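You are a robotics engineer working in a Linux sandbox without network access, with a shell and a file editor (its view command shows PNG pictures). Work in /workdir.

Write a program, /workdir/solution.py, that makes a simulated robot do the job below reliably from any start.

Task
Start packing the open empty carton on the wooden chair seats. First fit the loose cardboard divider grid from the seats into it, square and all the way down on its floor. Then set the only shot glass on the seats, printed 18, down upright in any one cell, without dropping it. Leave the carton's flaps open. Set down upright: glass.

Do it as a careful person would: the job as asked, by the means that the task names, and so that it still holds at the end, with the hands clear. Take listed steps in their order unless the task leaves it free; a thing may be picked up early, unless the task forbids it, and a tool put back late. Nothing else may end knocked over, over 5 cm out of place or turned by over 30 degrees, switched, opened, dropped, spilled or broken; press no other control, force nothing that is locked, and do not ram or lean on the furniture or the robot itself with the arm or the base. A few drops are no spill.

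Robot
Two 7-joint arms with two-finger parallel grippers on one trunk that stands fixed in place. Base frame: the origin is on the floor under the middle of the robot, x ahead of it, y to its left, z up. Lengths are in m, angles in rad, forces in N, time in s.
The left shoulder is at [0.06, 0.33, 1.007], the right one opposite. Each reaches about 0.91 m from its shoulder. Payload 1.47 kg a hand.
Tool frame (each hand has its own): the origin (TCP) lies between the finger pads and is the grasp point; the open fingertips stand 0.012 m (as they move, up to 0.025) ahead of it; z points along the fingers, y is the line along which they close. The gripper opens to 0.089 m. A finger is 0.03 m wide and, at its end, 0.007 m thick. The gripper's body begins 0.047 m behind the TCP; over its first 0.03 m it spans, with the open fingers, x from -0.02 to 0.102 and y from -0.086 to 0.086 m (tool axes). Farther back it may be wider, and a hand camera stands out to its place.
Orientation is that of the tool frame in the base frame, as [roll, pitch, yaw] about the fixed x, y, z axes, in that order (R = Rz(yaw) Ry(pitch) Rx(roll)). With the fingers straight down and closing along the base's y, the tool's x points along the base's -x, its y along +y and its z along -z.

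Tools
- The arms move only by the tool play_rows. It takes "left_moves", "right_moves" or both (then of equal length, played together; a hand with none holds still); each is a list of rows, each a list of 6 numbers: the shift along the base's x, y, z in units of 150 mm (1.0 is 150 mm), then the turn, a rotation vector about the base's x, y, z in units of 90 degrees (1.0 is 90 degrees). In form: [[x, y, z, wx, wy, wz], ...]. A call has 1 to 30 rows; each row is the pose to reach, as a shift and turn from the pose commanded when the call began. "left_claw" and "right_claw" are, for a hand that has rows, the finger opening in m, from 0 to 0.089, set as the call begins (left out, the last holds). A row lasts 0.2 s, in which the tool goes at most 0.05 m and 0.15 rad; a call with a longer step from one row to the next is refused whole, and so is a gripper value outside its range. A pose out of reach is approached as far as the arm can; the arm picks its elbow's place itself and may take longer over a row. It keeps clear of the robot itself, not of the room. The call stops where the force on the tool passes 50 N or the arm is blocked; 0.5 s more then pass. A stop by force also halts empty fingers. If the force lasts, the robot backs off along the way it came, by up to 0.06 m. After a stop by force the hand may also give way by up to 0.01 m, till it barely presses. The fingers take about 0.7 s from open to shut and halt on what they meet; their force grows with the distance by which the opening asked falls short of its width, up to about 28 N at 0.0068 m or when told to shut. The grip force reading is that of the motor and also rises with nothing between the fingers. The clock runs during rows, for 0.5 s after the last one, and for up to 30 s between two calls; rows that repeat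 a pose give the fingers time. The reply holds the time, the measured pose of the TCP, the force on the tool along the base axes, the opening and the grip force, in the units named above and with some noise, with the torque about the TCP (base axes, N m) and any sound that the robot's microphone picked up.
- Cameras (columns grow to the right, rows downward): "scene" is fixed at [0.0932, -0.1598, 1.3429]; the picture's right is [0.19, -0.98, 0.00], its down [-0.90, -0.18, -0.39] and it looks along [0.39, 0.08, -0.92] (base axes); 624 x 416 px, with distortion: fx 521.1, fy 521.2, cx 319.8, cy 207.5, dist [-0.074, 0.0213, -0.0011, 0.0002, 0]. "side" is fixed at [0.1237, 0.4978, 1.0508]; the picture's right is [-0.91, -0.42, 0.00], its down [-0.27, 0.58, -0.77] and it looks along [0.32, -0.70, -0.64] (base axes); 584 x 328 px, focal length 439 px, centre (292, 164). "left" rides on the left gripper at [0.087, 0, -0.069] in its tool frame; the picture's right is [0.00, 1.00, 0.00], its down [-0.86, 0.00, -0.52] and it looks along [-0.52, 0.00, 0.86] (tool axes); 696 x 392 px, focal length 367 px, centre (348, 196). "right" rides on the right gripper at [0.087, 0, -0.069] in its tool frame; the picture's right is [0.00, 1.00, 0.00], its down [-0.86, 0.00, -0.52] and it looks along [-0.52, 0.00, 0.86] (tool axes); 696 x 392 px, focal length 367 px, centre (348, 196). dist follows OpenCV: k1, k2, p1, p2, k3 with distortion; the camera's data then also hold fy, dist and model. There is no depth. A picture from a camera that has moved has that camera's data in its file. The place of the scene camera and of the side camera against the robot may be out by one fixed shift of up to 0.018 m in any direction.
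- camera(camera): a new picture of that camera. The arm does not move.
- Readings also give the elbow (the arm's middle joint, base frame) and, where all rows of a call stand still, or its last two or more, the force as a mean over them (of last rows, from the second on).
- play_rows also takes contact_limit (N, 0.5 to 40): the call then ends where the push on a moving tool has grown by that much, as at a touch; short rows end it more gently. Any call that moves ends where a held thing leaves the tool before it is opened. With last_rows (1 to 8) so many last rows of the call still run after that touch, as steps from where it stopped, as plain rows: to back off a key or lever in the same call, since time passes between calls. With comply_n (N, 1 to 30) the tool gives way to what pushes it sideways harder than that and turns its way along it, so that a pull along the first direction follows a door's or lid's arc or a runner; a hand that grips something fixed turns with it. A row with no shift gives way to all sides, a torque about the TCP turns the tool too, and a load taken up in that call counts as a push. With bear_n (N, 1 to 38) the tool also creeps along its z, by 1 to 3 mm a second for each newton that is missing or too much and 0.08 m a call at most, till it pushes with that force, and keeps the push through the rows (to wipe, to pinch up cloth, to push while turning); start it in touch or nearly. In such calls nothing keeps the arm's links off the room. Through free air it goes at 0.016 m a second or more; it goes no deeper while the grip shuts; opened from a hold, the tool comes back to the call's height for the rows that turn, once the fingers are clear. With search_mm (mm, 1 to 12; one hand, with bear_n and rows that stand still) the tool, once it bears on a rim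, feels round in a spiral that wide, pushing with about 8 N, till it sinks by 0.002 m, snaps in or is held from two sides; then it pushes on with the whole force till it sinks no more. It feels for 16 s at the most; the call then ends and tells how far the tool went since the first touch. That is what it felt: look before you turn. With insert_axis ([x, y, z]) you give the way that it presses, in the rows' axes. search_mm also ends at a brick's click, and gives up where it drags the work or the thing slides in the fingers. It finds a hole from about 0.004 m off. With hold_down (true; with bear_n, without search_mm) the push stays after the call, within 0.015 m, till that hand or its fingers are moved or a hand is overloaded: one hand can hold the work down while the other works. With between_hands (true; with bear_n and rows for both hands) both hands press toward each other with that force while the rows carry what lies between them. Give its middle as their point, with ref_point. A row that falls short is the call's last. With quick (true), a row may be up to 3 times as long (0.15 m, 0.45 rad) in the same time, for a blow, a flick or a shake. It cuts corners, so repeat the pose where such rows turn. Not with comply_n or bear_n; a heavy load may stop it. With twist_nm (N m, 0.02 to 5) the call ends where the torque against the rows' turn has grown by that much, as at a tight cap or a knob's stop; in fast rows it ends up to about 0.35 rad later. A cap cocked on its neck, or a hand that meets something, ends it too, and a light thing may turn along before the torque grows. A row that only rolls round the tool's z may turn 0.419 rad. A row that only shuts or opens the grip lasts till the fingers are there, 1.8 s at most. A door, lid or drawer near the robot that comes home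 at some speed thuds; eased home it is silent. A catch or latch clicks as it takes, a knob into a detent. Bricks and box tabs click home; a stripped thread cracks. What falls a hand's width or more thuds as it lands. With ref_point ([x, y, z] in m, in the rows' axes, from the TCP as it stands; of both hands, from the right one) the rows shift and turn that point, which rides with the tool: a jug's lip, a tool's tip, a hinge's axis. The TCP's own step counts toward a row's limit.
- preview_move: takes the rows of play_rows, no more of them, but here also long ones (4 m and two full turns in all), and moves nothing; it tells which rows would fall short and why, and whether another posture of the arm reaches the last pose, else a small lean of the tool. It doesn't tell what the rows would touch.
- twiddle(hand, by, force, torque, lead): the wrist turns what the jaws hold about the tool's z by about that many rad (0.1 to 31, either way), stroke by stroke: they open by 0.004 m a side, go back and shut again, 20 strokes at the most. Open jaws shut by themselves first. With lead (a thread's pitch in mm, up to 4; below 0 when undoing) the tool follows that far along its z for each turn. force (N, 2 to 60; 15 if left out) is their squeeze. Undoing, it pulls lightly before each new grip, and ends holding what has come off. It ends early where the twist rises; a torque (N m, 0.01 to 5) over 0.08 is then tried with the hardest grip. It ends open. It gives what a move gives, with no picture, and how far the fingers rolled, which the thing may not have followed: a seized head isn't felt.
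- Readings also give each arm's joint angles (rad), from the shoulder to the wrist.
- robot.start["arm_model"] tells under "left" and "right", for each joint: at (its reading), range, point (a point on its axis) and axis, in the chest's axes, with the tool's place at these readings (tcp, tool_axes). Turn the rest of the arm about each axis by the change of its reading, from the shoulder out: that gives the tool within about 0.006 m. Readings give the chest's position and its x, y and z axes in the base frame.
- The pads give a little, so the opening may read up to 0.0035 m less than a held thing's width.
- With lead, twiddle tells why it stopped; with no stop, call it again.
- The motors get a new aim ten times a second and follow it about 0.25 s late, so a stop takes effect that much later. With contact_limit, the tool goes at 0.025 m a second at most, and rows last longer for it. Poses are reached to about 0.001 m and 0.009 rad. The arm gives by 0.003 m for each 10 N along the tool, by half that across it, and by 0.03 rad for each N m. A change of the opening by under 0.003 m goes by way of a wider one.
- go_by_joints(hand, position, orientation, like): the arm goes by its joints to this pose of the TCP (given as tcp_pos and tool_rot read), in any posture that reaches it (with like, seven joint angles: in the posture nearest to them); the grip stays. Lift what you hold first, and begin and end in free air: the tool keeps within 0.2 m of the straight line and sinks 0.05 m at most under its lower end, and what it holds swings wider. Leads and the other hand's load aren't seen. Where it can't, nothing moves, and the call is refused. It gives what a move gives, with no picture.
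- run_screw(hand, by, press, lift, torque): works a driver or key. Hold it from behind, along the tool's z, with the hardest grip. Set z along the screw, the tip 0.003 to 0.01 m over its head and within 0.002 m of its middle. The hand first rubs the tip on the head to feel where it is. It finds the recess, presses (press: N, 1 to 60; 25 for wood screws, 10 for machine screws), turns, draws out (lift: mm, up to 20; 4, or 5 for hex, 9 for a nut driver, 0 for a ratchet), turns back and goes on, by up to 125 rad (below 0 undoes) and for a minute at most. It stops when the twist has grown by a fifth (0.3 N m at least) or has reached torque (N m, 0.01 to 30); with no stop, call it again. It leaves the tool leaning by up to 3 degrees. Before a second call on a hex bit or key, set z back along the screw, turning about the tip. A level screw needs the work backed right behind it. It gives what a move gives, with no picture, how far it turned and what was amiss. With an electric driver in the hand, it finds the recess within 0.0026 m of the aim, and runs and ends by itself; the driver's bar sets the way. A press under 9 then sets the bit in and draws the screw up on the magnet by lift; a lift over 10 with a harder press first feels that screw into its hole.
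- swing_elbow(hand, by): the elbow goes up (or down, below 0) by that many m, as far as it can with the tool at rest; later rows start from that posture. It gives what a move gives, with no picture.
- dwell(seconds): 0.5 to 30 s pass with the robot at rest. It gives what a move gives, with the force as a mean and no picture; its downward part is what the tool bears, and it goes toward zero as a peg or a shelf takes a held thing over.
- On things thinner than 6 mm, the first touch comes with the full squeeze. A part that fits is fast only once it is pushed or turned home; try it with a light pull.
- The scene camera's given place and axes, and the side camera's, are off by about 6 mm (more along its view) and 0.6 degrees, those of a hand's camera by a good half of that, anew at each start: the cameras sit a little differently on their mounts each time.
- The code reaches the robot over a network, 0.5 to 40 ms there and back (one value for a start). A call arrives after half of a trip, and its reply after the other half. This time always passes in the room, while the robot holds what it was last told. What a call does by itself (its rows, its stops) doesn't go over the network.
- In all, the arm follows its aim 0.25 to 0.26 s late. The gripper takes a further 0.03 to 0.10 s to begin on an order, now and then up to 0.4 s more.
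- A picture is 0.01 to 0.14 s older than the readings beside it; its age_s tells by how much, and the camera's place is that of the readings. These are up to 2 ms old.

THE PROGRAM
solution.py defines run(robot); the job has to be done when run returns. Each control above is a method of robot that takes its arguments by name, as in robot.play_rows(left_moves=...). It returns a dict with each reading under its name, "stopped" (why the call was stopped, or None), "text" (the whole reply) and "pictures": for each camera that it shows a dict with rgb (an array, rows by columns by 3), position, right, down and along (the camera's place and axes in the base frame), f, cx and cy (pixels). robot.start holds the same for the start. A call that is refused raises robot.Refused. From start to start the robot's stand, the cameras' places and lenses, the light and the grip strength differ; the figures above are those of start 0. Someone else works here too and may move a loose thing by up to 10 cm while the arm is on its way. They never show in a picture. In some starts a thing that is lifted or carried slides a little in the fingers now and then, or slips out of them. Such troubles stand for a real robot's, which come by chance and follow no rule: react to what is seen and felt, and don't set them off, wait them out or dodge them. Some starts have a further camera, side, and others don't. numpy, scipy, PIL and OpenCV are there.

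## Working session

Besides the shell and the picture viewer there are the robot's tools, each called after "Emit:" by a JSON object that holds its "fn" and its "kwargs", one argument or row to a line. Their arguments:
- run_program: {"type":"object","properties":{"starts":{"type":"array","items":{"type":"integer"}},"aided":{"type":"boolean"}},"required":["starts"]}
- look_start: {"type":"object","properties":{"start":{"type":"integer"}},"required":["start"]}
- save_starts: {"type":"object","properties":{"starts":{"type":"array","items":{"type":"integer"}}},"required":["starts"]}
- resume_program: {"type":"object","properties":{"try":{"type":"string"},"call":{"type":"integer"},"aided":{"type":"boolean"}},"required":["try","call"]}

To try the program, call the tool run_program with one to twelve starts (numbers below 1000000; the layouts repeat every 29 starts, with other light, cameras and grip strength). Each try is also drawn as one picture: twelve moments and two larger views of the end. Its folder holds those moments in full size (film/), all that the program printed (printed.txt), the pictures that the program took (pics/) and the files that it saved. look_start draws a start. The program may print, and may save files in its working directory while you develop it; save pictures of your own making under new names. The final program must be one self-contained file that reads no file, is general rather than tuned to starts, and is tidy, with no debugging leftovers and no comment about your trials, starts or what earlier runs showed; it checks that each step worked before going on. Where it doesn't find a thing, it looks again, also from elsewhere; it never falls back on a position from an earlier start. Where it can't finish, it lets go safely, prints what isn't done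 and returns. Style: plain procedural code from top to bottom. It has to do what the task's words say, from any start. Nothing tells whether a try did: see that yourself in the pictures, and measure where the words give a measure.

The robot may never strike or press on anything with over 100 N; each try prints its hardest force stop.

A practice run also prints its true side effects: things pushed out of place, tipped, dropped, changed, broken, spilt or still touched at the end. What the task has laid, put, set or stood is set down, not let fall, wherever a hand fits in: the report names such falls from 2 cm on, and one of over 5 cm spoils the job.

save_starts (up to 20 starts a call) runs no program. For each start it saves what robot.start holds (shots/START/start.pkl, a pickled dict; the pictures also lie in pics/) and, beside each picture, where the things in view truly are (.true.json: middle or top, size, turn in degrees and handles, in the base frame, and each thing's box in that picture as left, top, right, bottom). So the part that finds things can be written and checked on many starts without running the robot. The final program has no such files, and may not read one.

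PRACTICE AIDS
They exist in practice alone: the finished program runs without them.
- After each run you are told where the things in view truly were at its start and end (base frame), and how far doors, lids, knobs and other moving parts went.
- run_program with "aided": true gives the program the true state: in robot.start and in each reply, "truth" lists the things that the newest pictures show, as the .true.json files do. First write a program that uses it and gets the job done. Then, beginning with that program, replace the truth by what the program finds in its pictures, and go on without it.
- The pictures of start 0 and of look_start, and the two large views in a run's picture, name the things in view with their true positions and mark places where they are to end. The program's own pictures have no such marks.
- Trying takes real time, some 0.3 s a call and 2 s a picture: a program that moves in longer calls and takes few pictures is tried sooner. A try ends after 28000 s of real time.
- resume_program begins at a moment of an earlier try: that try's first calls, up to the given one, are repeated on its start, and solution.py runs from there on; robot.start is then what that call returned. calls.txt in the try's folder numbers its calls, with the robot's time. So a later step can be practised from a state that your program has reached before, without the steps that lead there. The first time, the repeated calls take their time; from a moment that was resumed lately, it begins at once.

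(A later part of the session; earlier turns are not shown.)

```bash
cd /workdir; sed -n 480,960p solution.py
```

```text
        if support(views, "carton", carton, 4.0)[0] > 0.87:
            break
    else:
        raise RuntimeError("the carton wasn't found")
    x, y, z = carton[:3]
    views += look_from(world, [(x - 0.03, y + 0.03, z + 0.24, -0.8, -0.2), (x + 0.02, y + 0.02, z + 0.22, -2.35, -0.1),
                               (x, y, z + 0.24, -1.57, -0.25)])
    carton, mount = fit(views, "carton", carton, np.r_[LEVEL, [0.1] * 4], calibrate=True)
    check(all(support([dict(view, mount=mount)], "carton", carton)[0] > 0.7 for view in views[2:]),
          "the pictures of the carton don't agree")
    world["mount"]["right"], world["carton"] = mount, carton


def in_carton(world, state):
    """Whether the middle of a thing lies within the carton's walls."""
    return np.all(np.abs(place(np.linalg.inv(pose_of(world["carton"])), state[:3])[:2]) < GRID_HALF)


def locate(world, views, kind):
    """A thing's state in these views, or None. It is sought all over the seats unless it is plainly where it was."""
    carton = world["carton"]

    def clear_views(height):
        return views if kind == "carton" else past_flaps(views, carton, height)

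    state, last_seen = None, []
    if kind in world:
        last_seen = [world[kind]]
        state = best_fit(clear_views(world[kind][2]), kind, last_seen, FREEDOM[kind], 0.9, overview=True)
    levels = [carton[2:3]]
    if kind == "divider":
        # If it has slipped, it may have come to lie on the carton.
        levels.append(carton[2] + np.arange(0.012, 0.1, 0.012))
    while state is None and levels:
        heights = levels.pop(0)
        clear = clear_views(heights[-1])
        guesses = [guess for view in clear for guess in search(view, kind, heights)]
        for guess in guesses:
            if kind in ("divider", "glass") and in_carton(world, guess):
                guess[2] += BOARD
        guesses.sort(key=lambda guess: -support(clear, kind, guess, 5.0)[1])
        state = best_fit(clear, kind, guesses[:5] + last_seen, FREEDOM[kind], LEAST_SUPPORT[kind], overview=True)
    return state


def survey(world):
    """Finds every thing afresh, from other places too if need be, and ends at home."""
    x, y, z = world["carton"][:3]
    views = look_from(world, [(x, y - 0.01, z + 0.22, -1.57, -0.1)] + LOOKOUTS)
    for kind in ("carton", "lamp", "divider", "glass"):
        state = locate(world, views, kind)
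        if state is None:
            views = look_from(world, OTHER_LOOKOUTS + LOOKOUTS[-1:])
            state = locate(world, views, kind)
        check(state is not None, f"the {kind} wasn't found standing upright")
        world[kind] = state
    headings = np.radians(np.arange(-180, 180))
    world["lamp"][5] = max(headings, key=lambda yaw: pole_contrast(views, world["lamp"], yaw))
    go_home(world)
    world["mount"]["left"] = fit([look(world, "left")], "carton", world["carton"], [], calibrate=True)[1]


def watch_carton(world):
    """Checks the carton's place from the left hand, past the right arm; tells how far it has moved."""
    views, before = [look(world, "left")], world["carton"]
    carton = best_fit(views, "carton", [before], SLIDING, 0.65)
    if carton is None:
        guesses = [np.r_[guess[:6], before[6:]] for guess in search(views[0], "carton", before[2:3])]
        carton = best_fit(views, "carton", guesses + [before], SLIDING, 0.65)
    check(carton is not None, "the carton can't be made out")
    moved = np.linalg.norm(carton[:2] - before[:2]) + 0.1 * abs(carton[5] - before[5])
    check(moved < 0.2, "the carton is far from where it was")
    if moved > 0.0015:
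        world["carton"] = carton
    return moved


def see_hold(world):
    """Measures the load's pose in tool axes, as it may have slid or swivelled in the fingers; returns the view."""
    kind, tool = world["load"], tool_pose(world)
    check(holding(world), f"the {kind} has slipped out of the fingers")
    view, expected = look(world), state_of(tool @ world["hold"])
    views, spread = [view], LOOSE
    if kind == "glass":
        # Its rim also shows in front of the fingers, but tells its tilt poorly, so a mere shift is tried first.
        views, spread = [dict(view, free=np.full_like(view["free"], 255))], LOOSE[:3]
    # A hold that still matches yields only to a clearly better fit.
    match = support(views, kind, expected)[0]
    state = best_fit(views, kind, [expected], spread, max(match + 0.05, LEAST_SUPPORT[kind]))
    if state is None and match > 0.7:
        return view
    if state is None:
        slides = [pose_of([x, 0, z, 0, swivel, 0])
                  for x in (0, -0.008, 0.008) for z in (0, 0.008) for swivel in (0, -0.15, 0.15)]
        state = best_fit(views, kind, [state_of(tool @ slide @ world["hold"]) for slide in slides], LOOSE, 0.7)
    check(state is not None, f"the {kind} can't be made out in the fingers")
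    world["hold"] = np.linalg.inv(tool) @ pose_of(state)
    return view


def divider_is_in(world):
    """Whether the divider stands square on the carton's floor."""
    within = state_of(np.linalg.inv(pose_of(world["carton"])) @ pose_of(world["divider"]))
    return np.abs(within[:3] - BOARD * UP).max() < 0.003 and tilt_of(within) < 0.025 and abs(np.sin(within[5])) < 0.035


# ---------------------------------------------------------------- Planning a way

def arm_at(world, angles):
    """The right arm's joint points and axes, and its tool's pose, at these joint angles."""
    model, chest = world["robot"].start["arm_model"]["right"], np.eye(4)
    chest[:3, :3], chest[:3, 3] = np.transpose(world["reading"]["chest axes"]), world["reading"]["chest position"]
    points, axes = [], []
    for point, axis, angle in zip(np.array(model["point"]), np.array(model["axis"]), angles - model["at"]):
        points.append(place(chest, point))
        axes.append(chest[:3, :3] @ axis)
        joint = np.eye(4)
        joint[:3, :3] = turn(axis * angle)
        joint[:3, 3] = point - joint[:3, :3] @ point
        chest = chest @ joint
    tool = np.eye(4)
    tool[:3, :3], tool[:3, 3] = np.transpose(model["tool_axes"]), model["tcp"]
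    return np.array(points), np.array(axes), chest @ tool


def arm_balls(points, axes, tool):
    """Centres and radii of balls that enclose the forearm and the wrist."""
    wrist, flange, bulge = points[5], points[6], -axes[5]
    to_elbow = axes[4] * np.sign(axes[4] @ (points[3] - wrist))
    centres = np.vstack([wrist + FOREARM[:, :2] @ [bulge, to_elbow],
                         flange + np.outer([-0.09, -0.045, 0, 0.05], tool[:3, 2])])
    return centres, np.r_[FOREARM[:, 2], [0.048] * 4]


def obstacles(world, kind):
    """What is in the way of fetching this thing: rows of x, y, z, radius and the gap wanted."""
    lamp, shares = pose_of(world["lamp"]), np.linspace(0, 1, 16)[:, None]
    ring = circle(RING_RADIUS, 0, 32)[:, :2] @ RING_PLANE + RING_CENTRE
    pole = line([*LAMP_POLE, 0.02], [*LAMP_POLE, 0.35], 16)[:, :3]
    arm = line([*LAMP_POLE, LAMP_ARM_END[2]], LAMP_ARM_END, 10)[:, :3]
    foot = circle(LAMP_RADIUS - 0.01, 0.01, 40)[:, :3]
    flaps = [start + shares * (end - start) for a, b, c, d in flap_corners(world["carton"])
             for start, end in zip(a + shares[::3] * (b - a), d + shares[::3] * (c - d))]
    # The room beyond the lamp, at the side of the seats, is not known, so it counts as a wall.
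    side = min(lamp[1, 3] - LAMP_RADIUS, world[kind][1] - 0.055)
    wall = np.array([(x, side - 0.1, z) for x in np.arange(0.2, 0.7, 0.04) for z in np.arange(0.45, 1.05, 0.04)])
    groups = [(place(lamp, ring), 0.02, 0.03), (place(lamp, pole), 0.014, 0.03), (place(lamp, arm), 0.022, 0.03),
              (place(lamp, foot), 0.011, 0.005), (wall, 0.1, 0.03),
              (place(pose_of(world["carton"]), np.vstack(flaps)), BOARD / 2, 0.002)]
    if kind == "divider":
        groups.append((place(pose_of(world["glass"]), line([0, 0, 0], [0, 0, 0.045], 3)[:, :3]), 0.03, 0.01))
    else:
        groups.append((outline("divider", world["divider"], UP)[0][::3], STRIP, 0.01))
    return np.vstack([np.c_[points, np.tile([radius, gap], (len(points), 1))] for points, radius, gap in groups])


def box_distances(pose, boxes, points):
    """How far each point is from the nearest of the boxes, which are given in the axes of pose."""
    local, boxes = ((points - pose[:3, 3]) @ pose[:3, :3])[:, None], np.array(boxes)
    return np.linalg.norm(np.maximum(np.maximum(boxes[:, 0] - local, local - boxes[:, 1]), 0), axis=2).min(axis=1)


def follow(world, goals):
    """Yields the goal's number, the tool's pose and the joint angles all along straight moves to these goals."""
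    angles, here = np.array(world["reading"]["right_joint angles"]), tool_pose(world)
    for leg, goal in enumerate(goals):
        way, spin = goal[:3, 3] - here[:3, 3], turn_between(here, goal)
        count = int(max(np.linalg.norm(way) / 0.02, np.linalg.norm(spin) / 0.15)) + 1
        for share in np.arange(1, count + 1) / count:
            pose = shift(*way * share) @ here
            pose[:3, :3] = turn(spin * share) @ here[:3, :3]
            points, axes, tool = arm_at(world, angles)
            jacobian = np.c_[np.cross(axes, tool[:3, 3] - points), axes].T
            miss = np.r_[pose[:3, 3] - tool[:3, 3], turn_between(tool, pose)]
            angles = angles + np.linalg.pinv(jacobian, 1e-3) @ miss
            yield leg, pose, angles
        here = goal


def crowding(world, kind, things, pose, angles, hold=None):
    """How badly the arm and its load cut into the gaps wanted; infinite at a touch or near a joint's end."""
    half = OPENING[kind] / 2 + 0.008
    hand = BODY + [[(-0.015, -half, -0.047), (0.015, half, finger_reach(OPENING[kind]))]]
    centres, radii = arm_balls(*arm_at(world, angles))
    points = things[:, :3]
    distances = [np.minimum((cdist(points, centres) - radii).min(axis=1), box_distances(pose, hand, points))]
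    if hold is not None:
        load = (strips() + [[-0.007, -0.007, 0], [0.007, 0.007, GRID_HEIGHT]] if kind == "divider"
                else [[(-0.026, -0.026, 0), (0.026, 0.026, GLASS_HEIGHT)]])
        distances.append(box_distances(pose @ hold, load, points))
    cuts = np.max(1 - (np.array(distances) - things[:, 3]) / things[:, 4], axis=1, initial=0)
    low, high = np.transpose(world["robot"].start["arm_model"]["right"]["range"])
    return np.sum(cuts ** 2) if cuts[0] < 1 and np.all((low + 0.1 < angles) & (angles < high - 0.1)) else np.inf


def grips(kind, state):
    """Tool poses for taking a thing, each with a measure of its drawbacks.

    Closing along the base's x keeps the wrist's last joint near the middle of its range.
    """
    if kind == "divider":
        top = GRID_HEIGHT - BITE[kind] + finger_reach(0)
        # The middle of each cell's wall, counted in cells from the grid's middle.
        spots = [(x, y, yaw) for x in (-1, 0, 1) for y in (-1, 0, 1) for yaw in (-np.pi / 2, np.pi / 2)]
        spots += [(x, y, yaw) for x in (-1.5, -0.5, 0.5, 1.5) for y in (-0.5, 0.5) for yaw in (0, np.pi)]
        options = [(np.hypot(x, y) / 3, pose_of(state) @ fingers_down(x * PITCH, y * PITCH, top, yaw))
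                   for x, y, yaw in spots]
    else:
        x, y, z = place(pose_of(state), GLASS_HEIGHT * UP) - BITE[kind] * UP
        options = [(3 * abs(lean), fingers_down(x, y, z, yaw, lean) @ shift(0, 0, -finger_reach(2 * GLASS_RADIUS)))
                   for yaw in np.radians(np.arange(-180, 1, 30)) for lean in (0, -0.12, 0.12, -0.24, 0.24)]
    handy = fingers_down(0, 0, 0, -np.pi / 2)
    return [(drawback + 0.3 * np.linalg.norm(turn_between(handy, grip)), grip) for drawback, grip in options]


def carrying_height(world):
    """The height at which a load's foot passes well over the flaps."""
    return world["carton"][2] + flap_corners(world["carton"])[..., 2].max() + 0.025


def plan(world, kind):
    """The roomiest way to a thing and back: a high and a low pose at a free spot, one just over the grip, the grip."""
    things, state = obstacles(world, kind), world[kind]
    rise = max(carrying_height(world) - state[2], 0.05)
    options = []
    for drawback, grip in grips(kind, state):
        _, pose, angles = list(follow(world, [grip]))[-1]
        options.append((drawback + 5 * crowding(world, kind, things, pose, angles), grip))
    asides = [(x, y) for x in (0, -0.03, -0.06, -0.1) for y in (0.12, 0.08, 0.04, 0, -0.012, -0.03, -0.06, -0.1)]
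    least, best = np.inf, None
    for drawback, grip in sorted(options, key=lambda option: option[0])[:6]:
        hold = np.linalg.inv(grip) @ pose_of(state)
        over, lifted = shift(0, 0, BITE[kind] + 0.022) @ grip, shift(0, 0, 0.008) @ grip
        over_carton = shift(*world["carton"][:2] - state[:2], rise) @ grip
        for aside in sorted(asides, key=np.linalg.norm):
            high, low = shift(*aside, rise) @ grip, shift(*aside, 0) @ over
            cost = drawback + 2 * np.linalg.norm(aside)
            for leg, pose, angles in follow(world, [high, low, over, lifted, low, high, over_carton]):
                cost += crowding(world, kind, things, pose, angles, hold if leg > 3 else None)
                if cost >= least:
                    break
            else:
                least, best = cost, (high, low, over, grip)
    check(best is not None, f"there is no clear way to the {kind}")
    return best


# ---------------------------------------------------------------- The job

def load_pose(world):
    return tool_pose(world) @ world["hold"]


def move_load(world, pose, step, **options):
    """Moves the hand so that the load comes to this pose; tells whether it got there."""
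    arrived = move(world, pose @ np.linalg.inv(world["hold"]), step, **options)
    check(holding(world), f"the {world['load']} has slipped out of the fingers")
    return arrived


def level_load(world, x, y, z):
    """The pose of the load standing level at this place, with the heading that it has."""
    return pose_of([x, y, z, 0, 0, state_of(load_pose(world))[5]])


def take_hold(world, kind):
    """Grips a thing, after seeing from close by that it is still there."""
    high, low, over, grip = plan(world, kind)
    travel(world, high, right_claw=OPENING[kind])
    world["way out"] = [high]
    travel(world, low)
    world["way out"] = [low, high]
    travel(world, over, 0.025)
    planned = world[kind]
    state = still_there(past_flaps([look(world)], world["carton"], planned[2]), kind, planned, 0.008, overview=True)
    grip = pose_of(state) @ np.linalg.inv(pose_of(planned)) @ grip
    check(move(world, grip, 0.004, contact_limit=2.5), f"the fingers met something on their way down to the {kind}")
    state = still_there(past_flaps([look(world)], world["carton"], planned[2]), kind, state, 0.003)
    move(world, grip, pause=4, right_claw=0.0)
    world["load"], world["hold"] = kind, np.linalg.inv(tool_pose(world)) @ pose_of(state)
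    check(holding(world), f"the fingers didn't get hold of the {kind}")


def lift_from_seat(world):
    """Takes the load out by the way that the hand came in."""
    lifted, (low, high) = shift(0, 0, 0.008) @ tool_pose(world), world["way out"]
    travel(world, lifted, 0.004, contact_limit=5)
    travel(world, low, 0.005, contact_limit=3)
    world["way out"] = [high]
    travel(world, high, 0.02)
    world["way out"], world["way back"] = [], [high, low, lifted]


def lift_from_carton(world):
    """Lifts the load out in small steps, and lets the light carton slide off wherever it comes along."""
    seat = world["carton"][2]
    for count in range(40):
        rise = fit([look(world, "left")], "carton", world["carton"], LOOSE)[0][2] - seat
        # The first step only takes the push off. The rise allowed grows, so that an error in it can't stall the hand.
        if count and rise > 0.004 + 0.0003 * count:
            world["reading"] = world["robot"].dwell(seconds=3)
        elif world["load"] == "divider" and place(load_pose(world), strips())[..., 2].min() < seat + RIM:
            travel(world, shift(0, 0, 0.008) @ tool_pose(world), 0.004, contact_limit=5)
        else:
            withdraw(world)
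            return
    world["way back"] = []
    raise RuntimeError(f"the carton clings to the {world['load']}")


def carry_to_carton(world, target):
    """Brings the load, level, over the pose that target gives; follows the carton if that has been moved."""
    see_hold(world)
    for _ in range(4):
        pose = at_height(target(world), carrying_height(world))
        lean = np.arccos(np.clip(-(pose @ np.linalg.inv(world["hold"]))[2, 2], -1, 1))
        check(lean < 0.35, f"the {world['load']} has swivelled too far in the fingers")
        here = state_of(load_pose(world))
        if abs(here[2] - pose[2, 3]) > 0.008 or tilt_of(here) > 0.05:
            check(move_load(world, level_load(world, *here[:2], pose[2, 3]), 0.015), "the load can't be raised")
        check(move_load(world, pose, 0.025), "the way to the carton is blocked")
        world["way out"] = [tool_pose(world)]
        if watch_carton(world) < 0.01:
            return
    raise RuntimeError("the carton doesn't stay in its place")


def carton_floor(world):
    """The pose of the divider on the carton's floor, by whichever of its two headings is nearer to the present one."""
    heading = state_of(load_pose(world))[5] if world["load"] == "divider" else world["divider"][5]
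    x, y, z, _, _, yaw = world["carton"][:6]
    return pose_of([x, y, z + BOARD, 0, 0, yaw + np.pi * round((heading - yaw) / np.pi)])


def let_go(world):
    """Opens the fingers a little round a load that stands, and lifts them off it."""
    kind, world["load"] = world["load"], None
    del world[kind]
    set_opening(world, OPENING[kind] - 0.006)
    move(world, shift(0, 0, BITE[kind] + 0.015) @ tool_pose(world), 0.005)


def press_divider(world, floor):
    """Pushes the divider down to this pose on the carton's floor; tells whether it got there."""
    for limit in (2.5, 5):
        move_load(world, shift(0, 0, -0.006) @ floor, 0.003, contact_limit=limit)
        if not 0.002 < load_pose(world)[2, 3] - floor[2, 3] < 0.03:
            break
    see_hold(world)
    state = state_of(load_pose(world))
    return abs(state[2] - floor[2, 3]) < 0.003 and tilt_of(state) < 0.04


def lower_divider(world):
    """Lowers the divider into the carton; tells whether it has come down on the floor.

    It has only a millimetre of play. So it goes in with one corner low, is drawn against the
    two walls at that corner, and is levelled as it sinks, which lets the other sides in.
    """
    carton_axes = pose_of(world["carton"])[:3, :3]
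    level = at_height(carton_floor(world), world["carton"][2] + RIM)
    dipped = level.copy()
    dipped[:3, :3] = turn(carton_axes @ [-0.136, 0.09, 0]) @ level[:3, :3]

    def beside(pose, x, y, z):
        return shift(*carton_axes @ [x, y, z]) @ pose

    check(move_load(world, beside(dipped, -0.002, -0.003, 0.03), 0.01), "the way down to the carton is blocked")
    see_hold(world)
    for goal, step in ((beside(dipped, -0.002, -0.003, 0.001), 0.004), (beside(dipped, 0.003, 0.003, 0), 0.002),
                       (beside(level, 0.0045, 0.005, -0.008), 0.002)):
        if not move_load(world, goal, step, contact_limit=2.5):
            return False
    return press_divider(world, beside(level, 0.0035, 0.004, BOARD - RIM))


def middle_cell(world):
    """The pose of the glass in the nearer of the divider's two middle cells."""
    cells = place(carton_floor(world), np.array([[-PITCH / 2, 0, 0], [PITCH / 2, 0, 0]]))
    return level_load(world, *cells[cells[:, 0].argmin()])


def lower_glass(world):
    """Lowers the glass into its cell; tells whether it has come down on the floor."""
    cell = middle_cell(world)
    grid = state_of(carton_floor(world))
    within = np.linalg.inv(pose_of(grid)) @ cell
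    for height in (GRID_HEIGHT + 0.015, 0.03):
        if not move_load(world, shift(0, 0, height) @ cell, 0.005, contact_limit=2.5):
            return False
        grid = still_there([see_hold(world)], "divider", grid, 0.01, share=0.6)
        cell = pose_of(grid) @ within
    move_load(world, shift(0, 0, -0.005) @ cell, 0.002, contact_limit=2)
    see_hold(world)
    state = state_of(load_pose(world))
    return state[2] - cell[2, 3] < 0.012 and tilt_of(state) < 0.12


def pack(world, kind):
    """Picks a thing up and stands it in the carton; where it catches, lifts it and aims again."""
    target, lower = (carton_floor, lower_divider) if kind == "divider" else (middle_cell, lower_glass)
    take_hold(world, kind)
    if not in_carton(world, world[kind]):
        lift_from_seat(world)
    elif tilt_of(world[kind]) < 0.15 and press_divider(world, carton_floor(world)):
        let_go(world)
        return
    else:
        lift_from_carton(world)
    for _ in range(3):
        carry_to_carton(world, target)
        if lower(world):
            let_go(world)
            return
        lift_from_carton(world)
    raise RuntimeError(f"the {kind} doesn't go in")


def withdraw(world):
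    """Goes straight up, then back to free air by the way that the hand came."""
    if world["way out"]:
        here = tool_pose(world)
        move(world, at_height(here, max(here[2, 3], world["way out"][0][2, 3])), 0.01)
    while world["way out"]:
        move(world, world["way out"].pop(0), 0.025)


def clear_hand(world):
    """Sets down what the hand still holds where it was taken from, and leaves the hand in free air."""
    if holding(world):
        if world["way back"]:
            withdraw(world)
            for pose in world["way back"]:
                if not move(world, pose, 0.01, contact_limit=2.5):
                    break
            world["way out"] = world["way back"][1::-1]
        x, y = load_pose(world)[:2, 3]
        pose = level_load(world, x, y, world["carton"][2] - 0.005)
        move(world, pose @ np.linalg.inv(world["hold"]), 0.004, contact_limit=2.5)
        let_go(world)
    elif world["load"]:
        set_opening(world, OPENING[world["load"]])
    world["load"], world["way back"] = None, []
    withdraw(world)


def left_to_pack(world):
    """The things that are not yet in their place, in the order of the job."""
    is_in = {"divider": divider_is_in(world), "glass": in_carton(world, world["glass"])}
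    return [kind for kind in ("divider", "glass") if not is_in[kind]]


def run(robot):
    """Surveys the seats and packs the next thing, round after round, until a survey shows both in place."""
    # "way out" leads the hand from where it is to free air; "way back" leads its load to where it was taken from.
    world = {"robot": robot, "reading": robot.start, "mount": {"left": np.zeros(6), "right": np.zeros(6)},
             "load": None, "way out": [], "way back": []}
    kinds = ["divider", "glass"]
    for rounds_left in range(ROUNDS, -1, -1):
        try:
            if "carton" not in world:
                calibrate(world)
            survey(world)
            kinds = left_to_pack(world)
            if not kinds or not rounds_left:
                break
            pack(world, kinds[0])
        except (RuntimeError, robot.Refused) as trouble:
            print(f"Trouble: {trouble}.")
        clear_hand(world)
    if kinds:
        print(f"Not done: the {' and the '.join(kinds)} could not be seen in place in the carton.")
    elif np.any(world["carton"][6:] > np.pi / 2):
        print("Not done: the divider and the glass are in, but a flap is no longer open.")
    else:
        print("Done: the divider is on the carton's floor, the glass stands in a cell and the flaps are open.")
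```

View /workdir/runs/026_start4005/film.png

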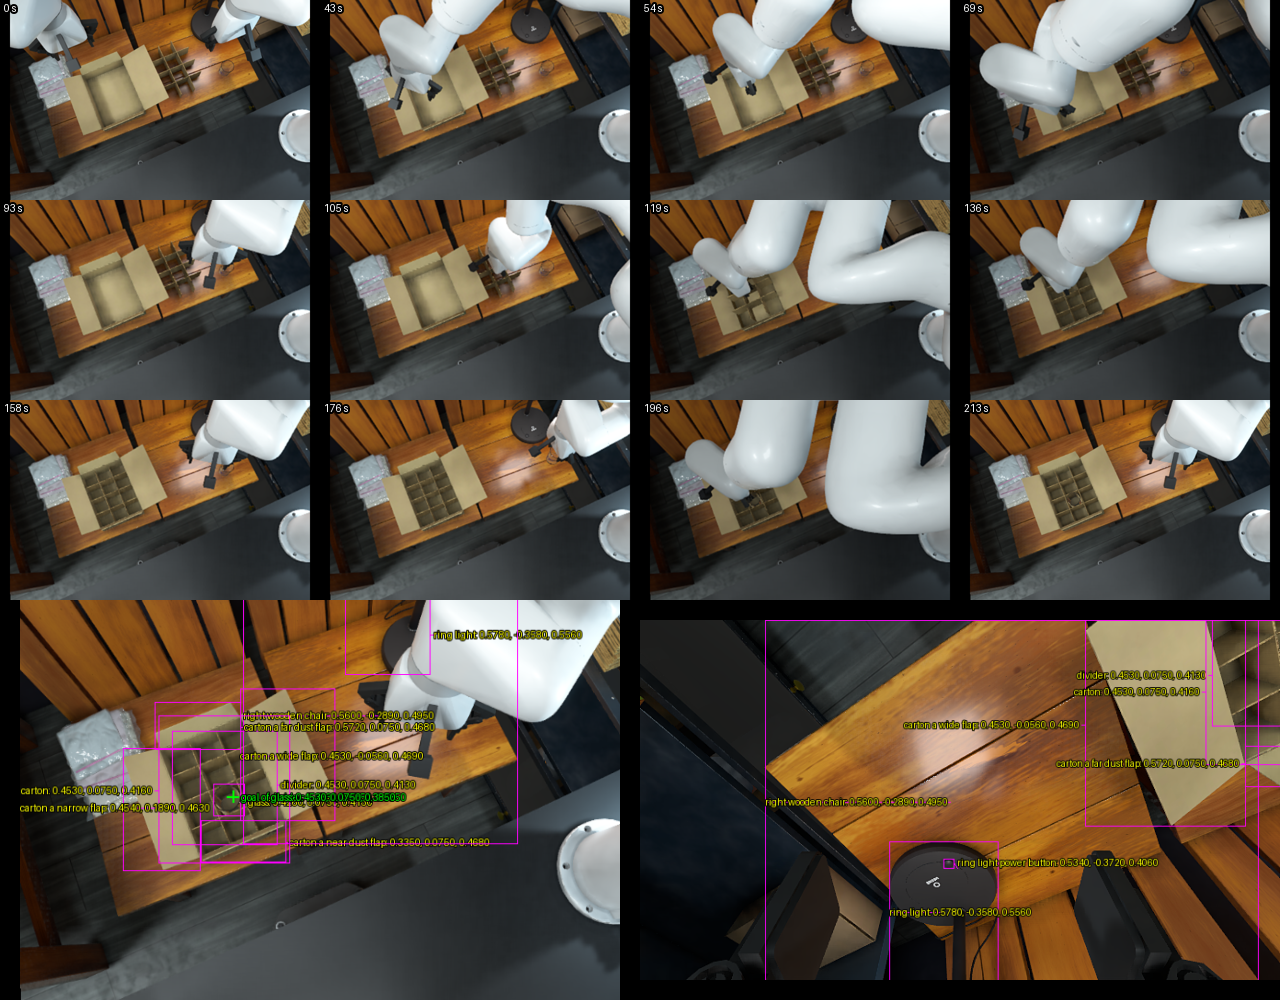

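```bash
cd /workdir; diff <(awk '{print $4}' runs/026_start4005/calls.txt) <(awk '{print $4}' runs/026_start4004/calls.txt); for d in runs/026_*; do echo $d $(wc -l < $d/calls.txt) $(tail -1 $d/calls.txt); cat $d/printed.txt; done
```

```text
26,33d25
< camera
< play_rows
< camera
< play_rows
< camera
< play_rows
< camera
< play_rows
runs/026_start4001 96 96 199.5 s camera
Done: the divider is on the carton's floor, the glass stands in a cell and the flaps are open.
runs/026_start4002 96 96 202.9 s camera
Done: the divider is on the carton's floor, the glass stands in a cell and the flaps are open.
runs/026_start4003 114 114 241.5 s camera
Trouble: the divider is no longer where it was.
Done: the divider is on the carton's floor, the glass stands in a cell and the flaps are open.
runs/026_start4004 96 96 202.6 s camera
Done: the divider is on the carton's floor, the glass stands in a cell and the flaps are open.
runs/026_start4005 104 104 213.4 s camera
Done: the divider is on the carton's floor, the glass stands in a cell and the flaps are open.
runs/026_start4006 96 96 207.4 s camera
Done: the divider is on the carton's floor, the glass stands in a cell and the flaps are open.
runs/026_start4007 96 96 202.9 s camera
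Done: the divider is on the carton's floor, the glass stands in a cell and the flaps are open.
runs/026_start4008 114 114 238.4 s camera
Trouble: the divider is no longer where it was.
Done: the divider is on the carton's floor, the glass stands in a cell and the flaps are open.
runs/026_start4009 96 96 209.3 s camera
Done: the divider is on the carton's floor, the glass stands in a cell and the flaps are open.
runs/026_start4010 96 96 200.7 s camera
Done: the divider is on the carton's floor, the glass stands in a cell and the flaps are open.
runs/026_start4011 96 96 206.9 s camera
Done: the divider is on the carton's floor, the glass stands in a cell and the flaps are open.
runs/026_start4012 96 96 202.0 s camera
Done: the divider is on the carton's floor, the glass stands in a cell and the flaps are open.
```

Emit:
{"fn": "run_program", "kwargs": {
  "starts": [5101,5102,5103,5104,5105,5106,5107,5108,5109,5110,5111,5112],
  "aided": false
}}

```text
start 5101: the program ran to its end; ended at 229 s after 114 calls; force stops 0; side effects: none; picture: runs/027_start5101/film.png
truly, at the start (base frame, m): divider middle [0.5, -0.19, 0.41], turned -180.0 degrees; carton A top [0.5, 0.07, 0.385], turned -180.0 degrees; glass middle [0.42, -0.37, 0.413], turned -180.0 degrees; ring light head middle [0.602, -0.385, 0.813], turned to 0.0 degrees (shut -55.0, open 8.0); carton a far dust flap middle [0.618, 0.07, 0.468], turned to 112.0 degrees (shut 0.0, open 125.0); carton a narrow flap middle [0.5, 0.184, 0.463], turned to 160.0 degrees (shut 0.0, open 170.0); left wooden chair middle [0.628, 0.134, 0.495], turned 178.0 degrees; carton a wide flap middle [0.5, -0.061, 0.469], turned to 160.4 degrees (shut 0.0, open 170.0); carton middle [0.5, 0.07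, 0.416], turned -180.0 degrees; carton a near dust flap middle [0.382, 0.07, 0.468], turned to 112.0 degrees (shut 0.0, open 125.0); small flat carton middle [0.493, -0.671, 0.719], turned 179.0 degrees; small flat carton middle [0.494, -0.671, 0.739], turned 179.0 degrees; small flat carton middle [0.492, -0.671, 0.71], turned 178.0 degrees; small flat carton middle [0.492, -0.671, 0.744], turned 179.0 degrees; small flat carton middle [0.494, -0.672, 0.734], turned 178.0 degrees; small flat carton middle [0.492, -0.671, 0.754], turned 178.0 degrees
truly, at the end (base frame, m): divider middle [0.504, 0.074, 0.413], turned -180.0 degrees; carton A top [0.504, 0.075, 0.385], turned -180.0 degrees; glass middle [0.477, 0.074, 0.416], turned -180.0 degrees; carton a wide flap middle [0.504, -0.056, 0.469], turned to 160.5 degrees (shut 0.0, open 170.0); ring light head middle [0.602, -0.385, 0.813], turned to 0.1 degrees (shut -55.0, open 8.0); carton a near dust flap middle [0.385, 0.075, 0.468], turned to 112.0 degrees (shut 0.0, open 125.0); glass middle [0.595, 0.6, 0.781], turned -85.0 degrees; ring light middle [0.628, -0.358, 0.556], turned 180.0 degrees; ring light power button middle [0.584, -0.372, 0.406], slid to -0.0 (shut 0.0, open 0.002); right wooden chair middle [0.61, -0.289, 0.495], turned 178.0 degrees; carton a narrow flap middle [0.504, 0.189, 0.463], turned to 160.0 degrees (shut 0.0, open 170.0); carton middle [0.504, 0.075, 0.416], turned -180.0 degrees
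truly, parts that move: ring light head turns from -55 (shut) to 8 (open) degrees: 0 at the start, 0 to 0.1 on the way, 0.1 at the end; carton a far dust flap turns from 0 (shut) to 125 (open) degrees: 112 at the start, 112 to 112 on the way, 112 at the end; carton a narrow flap turns from 0 (shut) to 170 (open) degrees: 160 at the start, 160 to 160 on the way, 160 at the end; carton a wide flap turns from 0 (shut) to 170 (open) degrees: 160.4 at the start, 160.4 to 160.5 on the way, 160.5 at the end; carton a near dust flap turns from 0 (shut) to 125 (open) degrees: 112 at the start, 112 to 112 on the way, 112 at the end; second cabinet door turns from 0 (shut) to 92 (open) degrees: 89.8 at the start, 89.8 to 89.8 on the way, 89.8 at the end; ring light power button slides from 0 (shut) to 2 (open) mm: -0 at the start, -0 to -0 on the way, -0 at the end; bottom cabinet door turns from 0 (shut) to 92 (open) degrees: -0 at the start, -0 to -0 on the way, -0 at the end
Trouble: the divider is no longer where it was.
Done: the divider is on the carton's floor, the glass stands in a cell and the flaps are open.

start 5102: the program ran to its end; ended at 223 s after 114 calls; force stops 0; side effects: none; picture: runs/027_start5102/film.png
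truly, at the start (base frame, m): divider middle [0.5, -0.19, 0.41], turned 180.0 degrees; carton A top [0.5, 0.07, 0.385], turned 180.0 degrees; glass middle [0.42, -0.37, 0.413], turned 180.0 degrees; carton a far dust flap middle [0.618, 0.07, 0.468], turned to 112.0 degrees (shut 0.0, open 125.0); carton a narrow flap middle [0.5, 0.184, 0.463], turned to 160.0 degrees (shut 0.0, open 170.0); left wooden chair middle [0.628, 0.134, 0.495], turned 178.0 degrees; ring light head middle [0.602, -0.385, 0.813], turned to 0.0 degrees (shut -55.0, open 8.0); carton a wide flap middle [0.5, -0.061, 0.469], turned to 160.4 degrees (shut 0.0, open 170.0); carton a near dust flap middle [0.382, 0.07, 0.468], turned to 112.0 degrees (shut 0.0, open 125.0); carton middle [0.5, 0.07, 0.416], turned 180.0 degrees; smallest bag pack middle [0.683, 0.275, 0.438]; short bag pack middle [0.67, 0.27, 0.422], turned -94.0 degrees; medium bag pack middle [0.66, 0.267, 0.406], turned -88.0 degrees; long bag pack middle [0.656, 0.265, 0.39], turned -92.0 degrees; ring light middle [0.628, -0.359, 0.556], turned 180.0 degrees; ring light power button middle [0.584, -0.372, 0.406], slid to -0.0 (shut 0.0, open 0.002)
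truly, at the end (base frame, m): divider middle [0.505, 0.073, 0.413], turned 180.0 degrees; carton A top [0.505, 0.074, 0.385], turned 180.0 degrees; glass middle [0.476, 0.073, 0.416], turned 180.0 degrees; carton a wide flap middle [0.505, -0.057, 0.469], turned to 160.5 degrees (shut 0.0, open 170.0); ring light head middle [0.602, -0.385, 0.813], turned to 0.1 degrees (shut -55.0, open 8.0); carton a near dust flap middle [0.387, 0.074, 0.468], turned to 112.0 degrees (shut 0.0, open 125.0); glass middle [0.595, 0.6, 0.781], turned -85.0 degrees; ring light middle [0.628, -0.359, 0.556], turned 180.0 degrees; ring light power button middle [0.584, -0.372, 0.406], slid to -0.0 (shut 0.0, open 0.002); right wooden chair middle [0.61, -0.289, 0.495], turned 178.0 degrees; glass middle [0.665, 0.6, 0.781], turned -73.0 degrees; carton a narrow flap middle [0.505, 0.188, 0.463], turned to 160.1 degrees (shut 0.0, open 170.0); carton middle [0.505, 0.074, 0.416], turned 180.0 degrees
truly, parts that move: carton a far dust flap turns from 0 (shut) to 125 (open) degrees: 112 at the start, 112 to 112 on the way, 112 at the end; carton a narrow flap turns from 0 (shut) to 170 (open) degrees: 160 at the start, 160 to 160.1 on the way, 160.1 at the end; ring light head turns from -55 (shut) to 8 (open) degrees: 0 at the start, 0 to 0.1 on the way, 0.1 at the end; carton a wide flap turns from 0 (shut) to 170 (open) degrees: 160.4 at the start, 160.4 to 160.5 on the way, 160.5 at the end; carton a near dust flap turns from 0 (shut) to 125 (open) degrees: 112 at the start, 112 to 112 on the way, 112 at the end; ring light power button slides from 0 (shut) to 2 (open) mm: -0 at the start, -0 to -0 on the way, -0 at the end; second cabinet door turns from 0 (shut) to 92 (open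) degrees: 89.8 at the start, 89.8 to 89.8 on the way, 89.8 at the end; bottom cabinet door turns from 0 (shut) to 92 (open) degrees: -0 at the start, -0 to -0 on the way, -0 at the end
Trouble: the divider is no longer where it was.
Done: the divider is on the carton's floor, the glass stands in a cell and the flaps are open.

start 5103: the program ran to its end; ended at 249 s after 129 calls; force stops 0; side effects: none; picture: runs/027_start5103/film.png
truly, at the start (base frame, m): divider middle [0.5, -0.19, 0.41], turned 180.0 degrees; carton A top [0.5, 0.07, 0.385], turned 180.0 degrees; glass middle [0.42, -0.37, 0.413], turned 180.0 degrees; ring light head middle [0.602, -0.385, 0.813], turned to 0.0 degrees (shut -55.0, open 8.0); carton a narrow flap middle [0.5, 0.184, 0.463], turned to 160.0 degrees (shut 0.0, open 170.0); carton a far dust flap middle [0.618, 0.07, 0.468], turned to 112.0 degrees (shut 0.0, open 125.0); ring light middle [0.628, -0.359, 0.556], turned 180.0 degrees; right wooden chair middle [0.61, -0.289, 0.495], turned 178.0 degrees; left wooden chair middle [0.628, 0.134, 0.495], turned 178.0 degrees; ring light power button middle [0.584, -0.372, 0.406], slid to -0.0 (shut 0.0, open 0.002); carton a near dust flap middle [0.382, 0.07, 0.468], turned to 112.0 degrees (shut 0.0, open 125.0); carton a wide flap middle [0.5, -0.061, 0.469], turned to 160.4 degrees (shut 0.0, open 170.0); carton middle [0.5, 0.07, 0.416], turned 180.0 degrees; smallest bag pack middle [0.683, 0.275, 0.438]; short bag pack middle [0.67, 0.27, 0.422], turned -94.0 degrees; medium bag pack middle [0.66, 0.267, 0.406], turned -88.0 degrees
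truly, at the end (base frame, m): divider middle [0.503, 0.074, 0.413], turned 180.0 degrees; carton A top [0.504, 0.075, 0.385], turned 180.0 degrees; glass middle [0.475, 0.074, 0.416], turned -180.0 degrees; carton a wide flap middle [0.504, -0.055, 0.469], turned to 160.5 degrees (shut 0.0, open 170.0); ring light head middle [0.602, -0.385, 0.813], turned to 0.1 degrees (shut -55.0, open 8.0); carton a near dust flap middle [0.386, 0.076, 0.468], turned to 112.0 degrees (shut 0.0, open 125.0); glass middle [0.595, 0.6, 0.781], turned -85.0 degrees; ring light middle [0.628, -0.359, 0.556], turned 180.0 degrees; ring light power button middle [0.584, -0.372, 0.406], slid to -0.0 (shut 0.0, open 0.002); right wooden chair middle [0.61, -0.289, 0.495], turned 178.0 degrees
truly, parts that move: ring light head turns from -55 (shut) to 8 (open) degrees: 0 at the start, 0 to 0.1 on the way, 0.1 at the end; carton a narrow flap turns from 0 (shut) to 170 (open) degrees: 160 at the start, 160 to 160 on the way, 160 at the end; carton a far dust flap turns from 0 (shut) to 125 (open) degrees: 112 at the start, 112 to 112 on the way, 112 at the end; ring light power button slides from 0 (shut) to 2 (open) mm: -0 at the start, -0 to -0 on the way, -0 at the end; carton a near dust flap turns from 0 (shut) to 125 (open) degrees: 112 at the start, 112 to 112 on the way, 112 at the end; carton a wide flap turns from 0 (shut) to 170 (open) degrees: 160.4 at the start, 160.4 to 160.5 on the way, 160.5 at the end; second cabinet door turns from 0 (shut) to 92 (open) degrees: 89.8 at the start, 89.8 to 89.8 on the way, 89.8 at the end; bottom cabinet door turns from 0 (shut) to 92 (open) degrees: -0 at the start, -0 to -0 on the way, -0 at the end
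Trouble: the hand didn't get through: stopped in row 2 (right hand): the force on the tool changed by as much as was asked; the commanded pose now lies on the row's line, as far along as the tool got.
Done: the divider is on the carton's floor, the glass stands in a cell and the flaps are open.

start 5104: the program ran to its end; ended at 195 s after 96 calls; force stops 0; side effects: none; picture: runs/027_start5104/film.png
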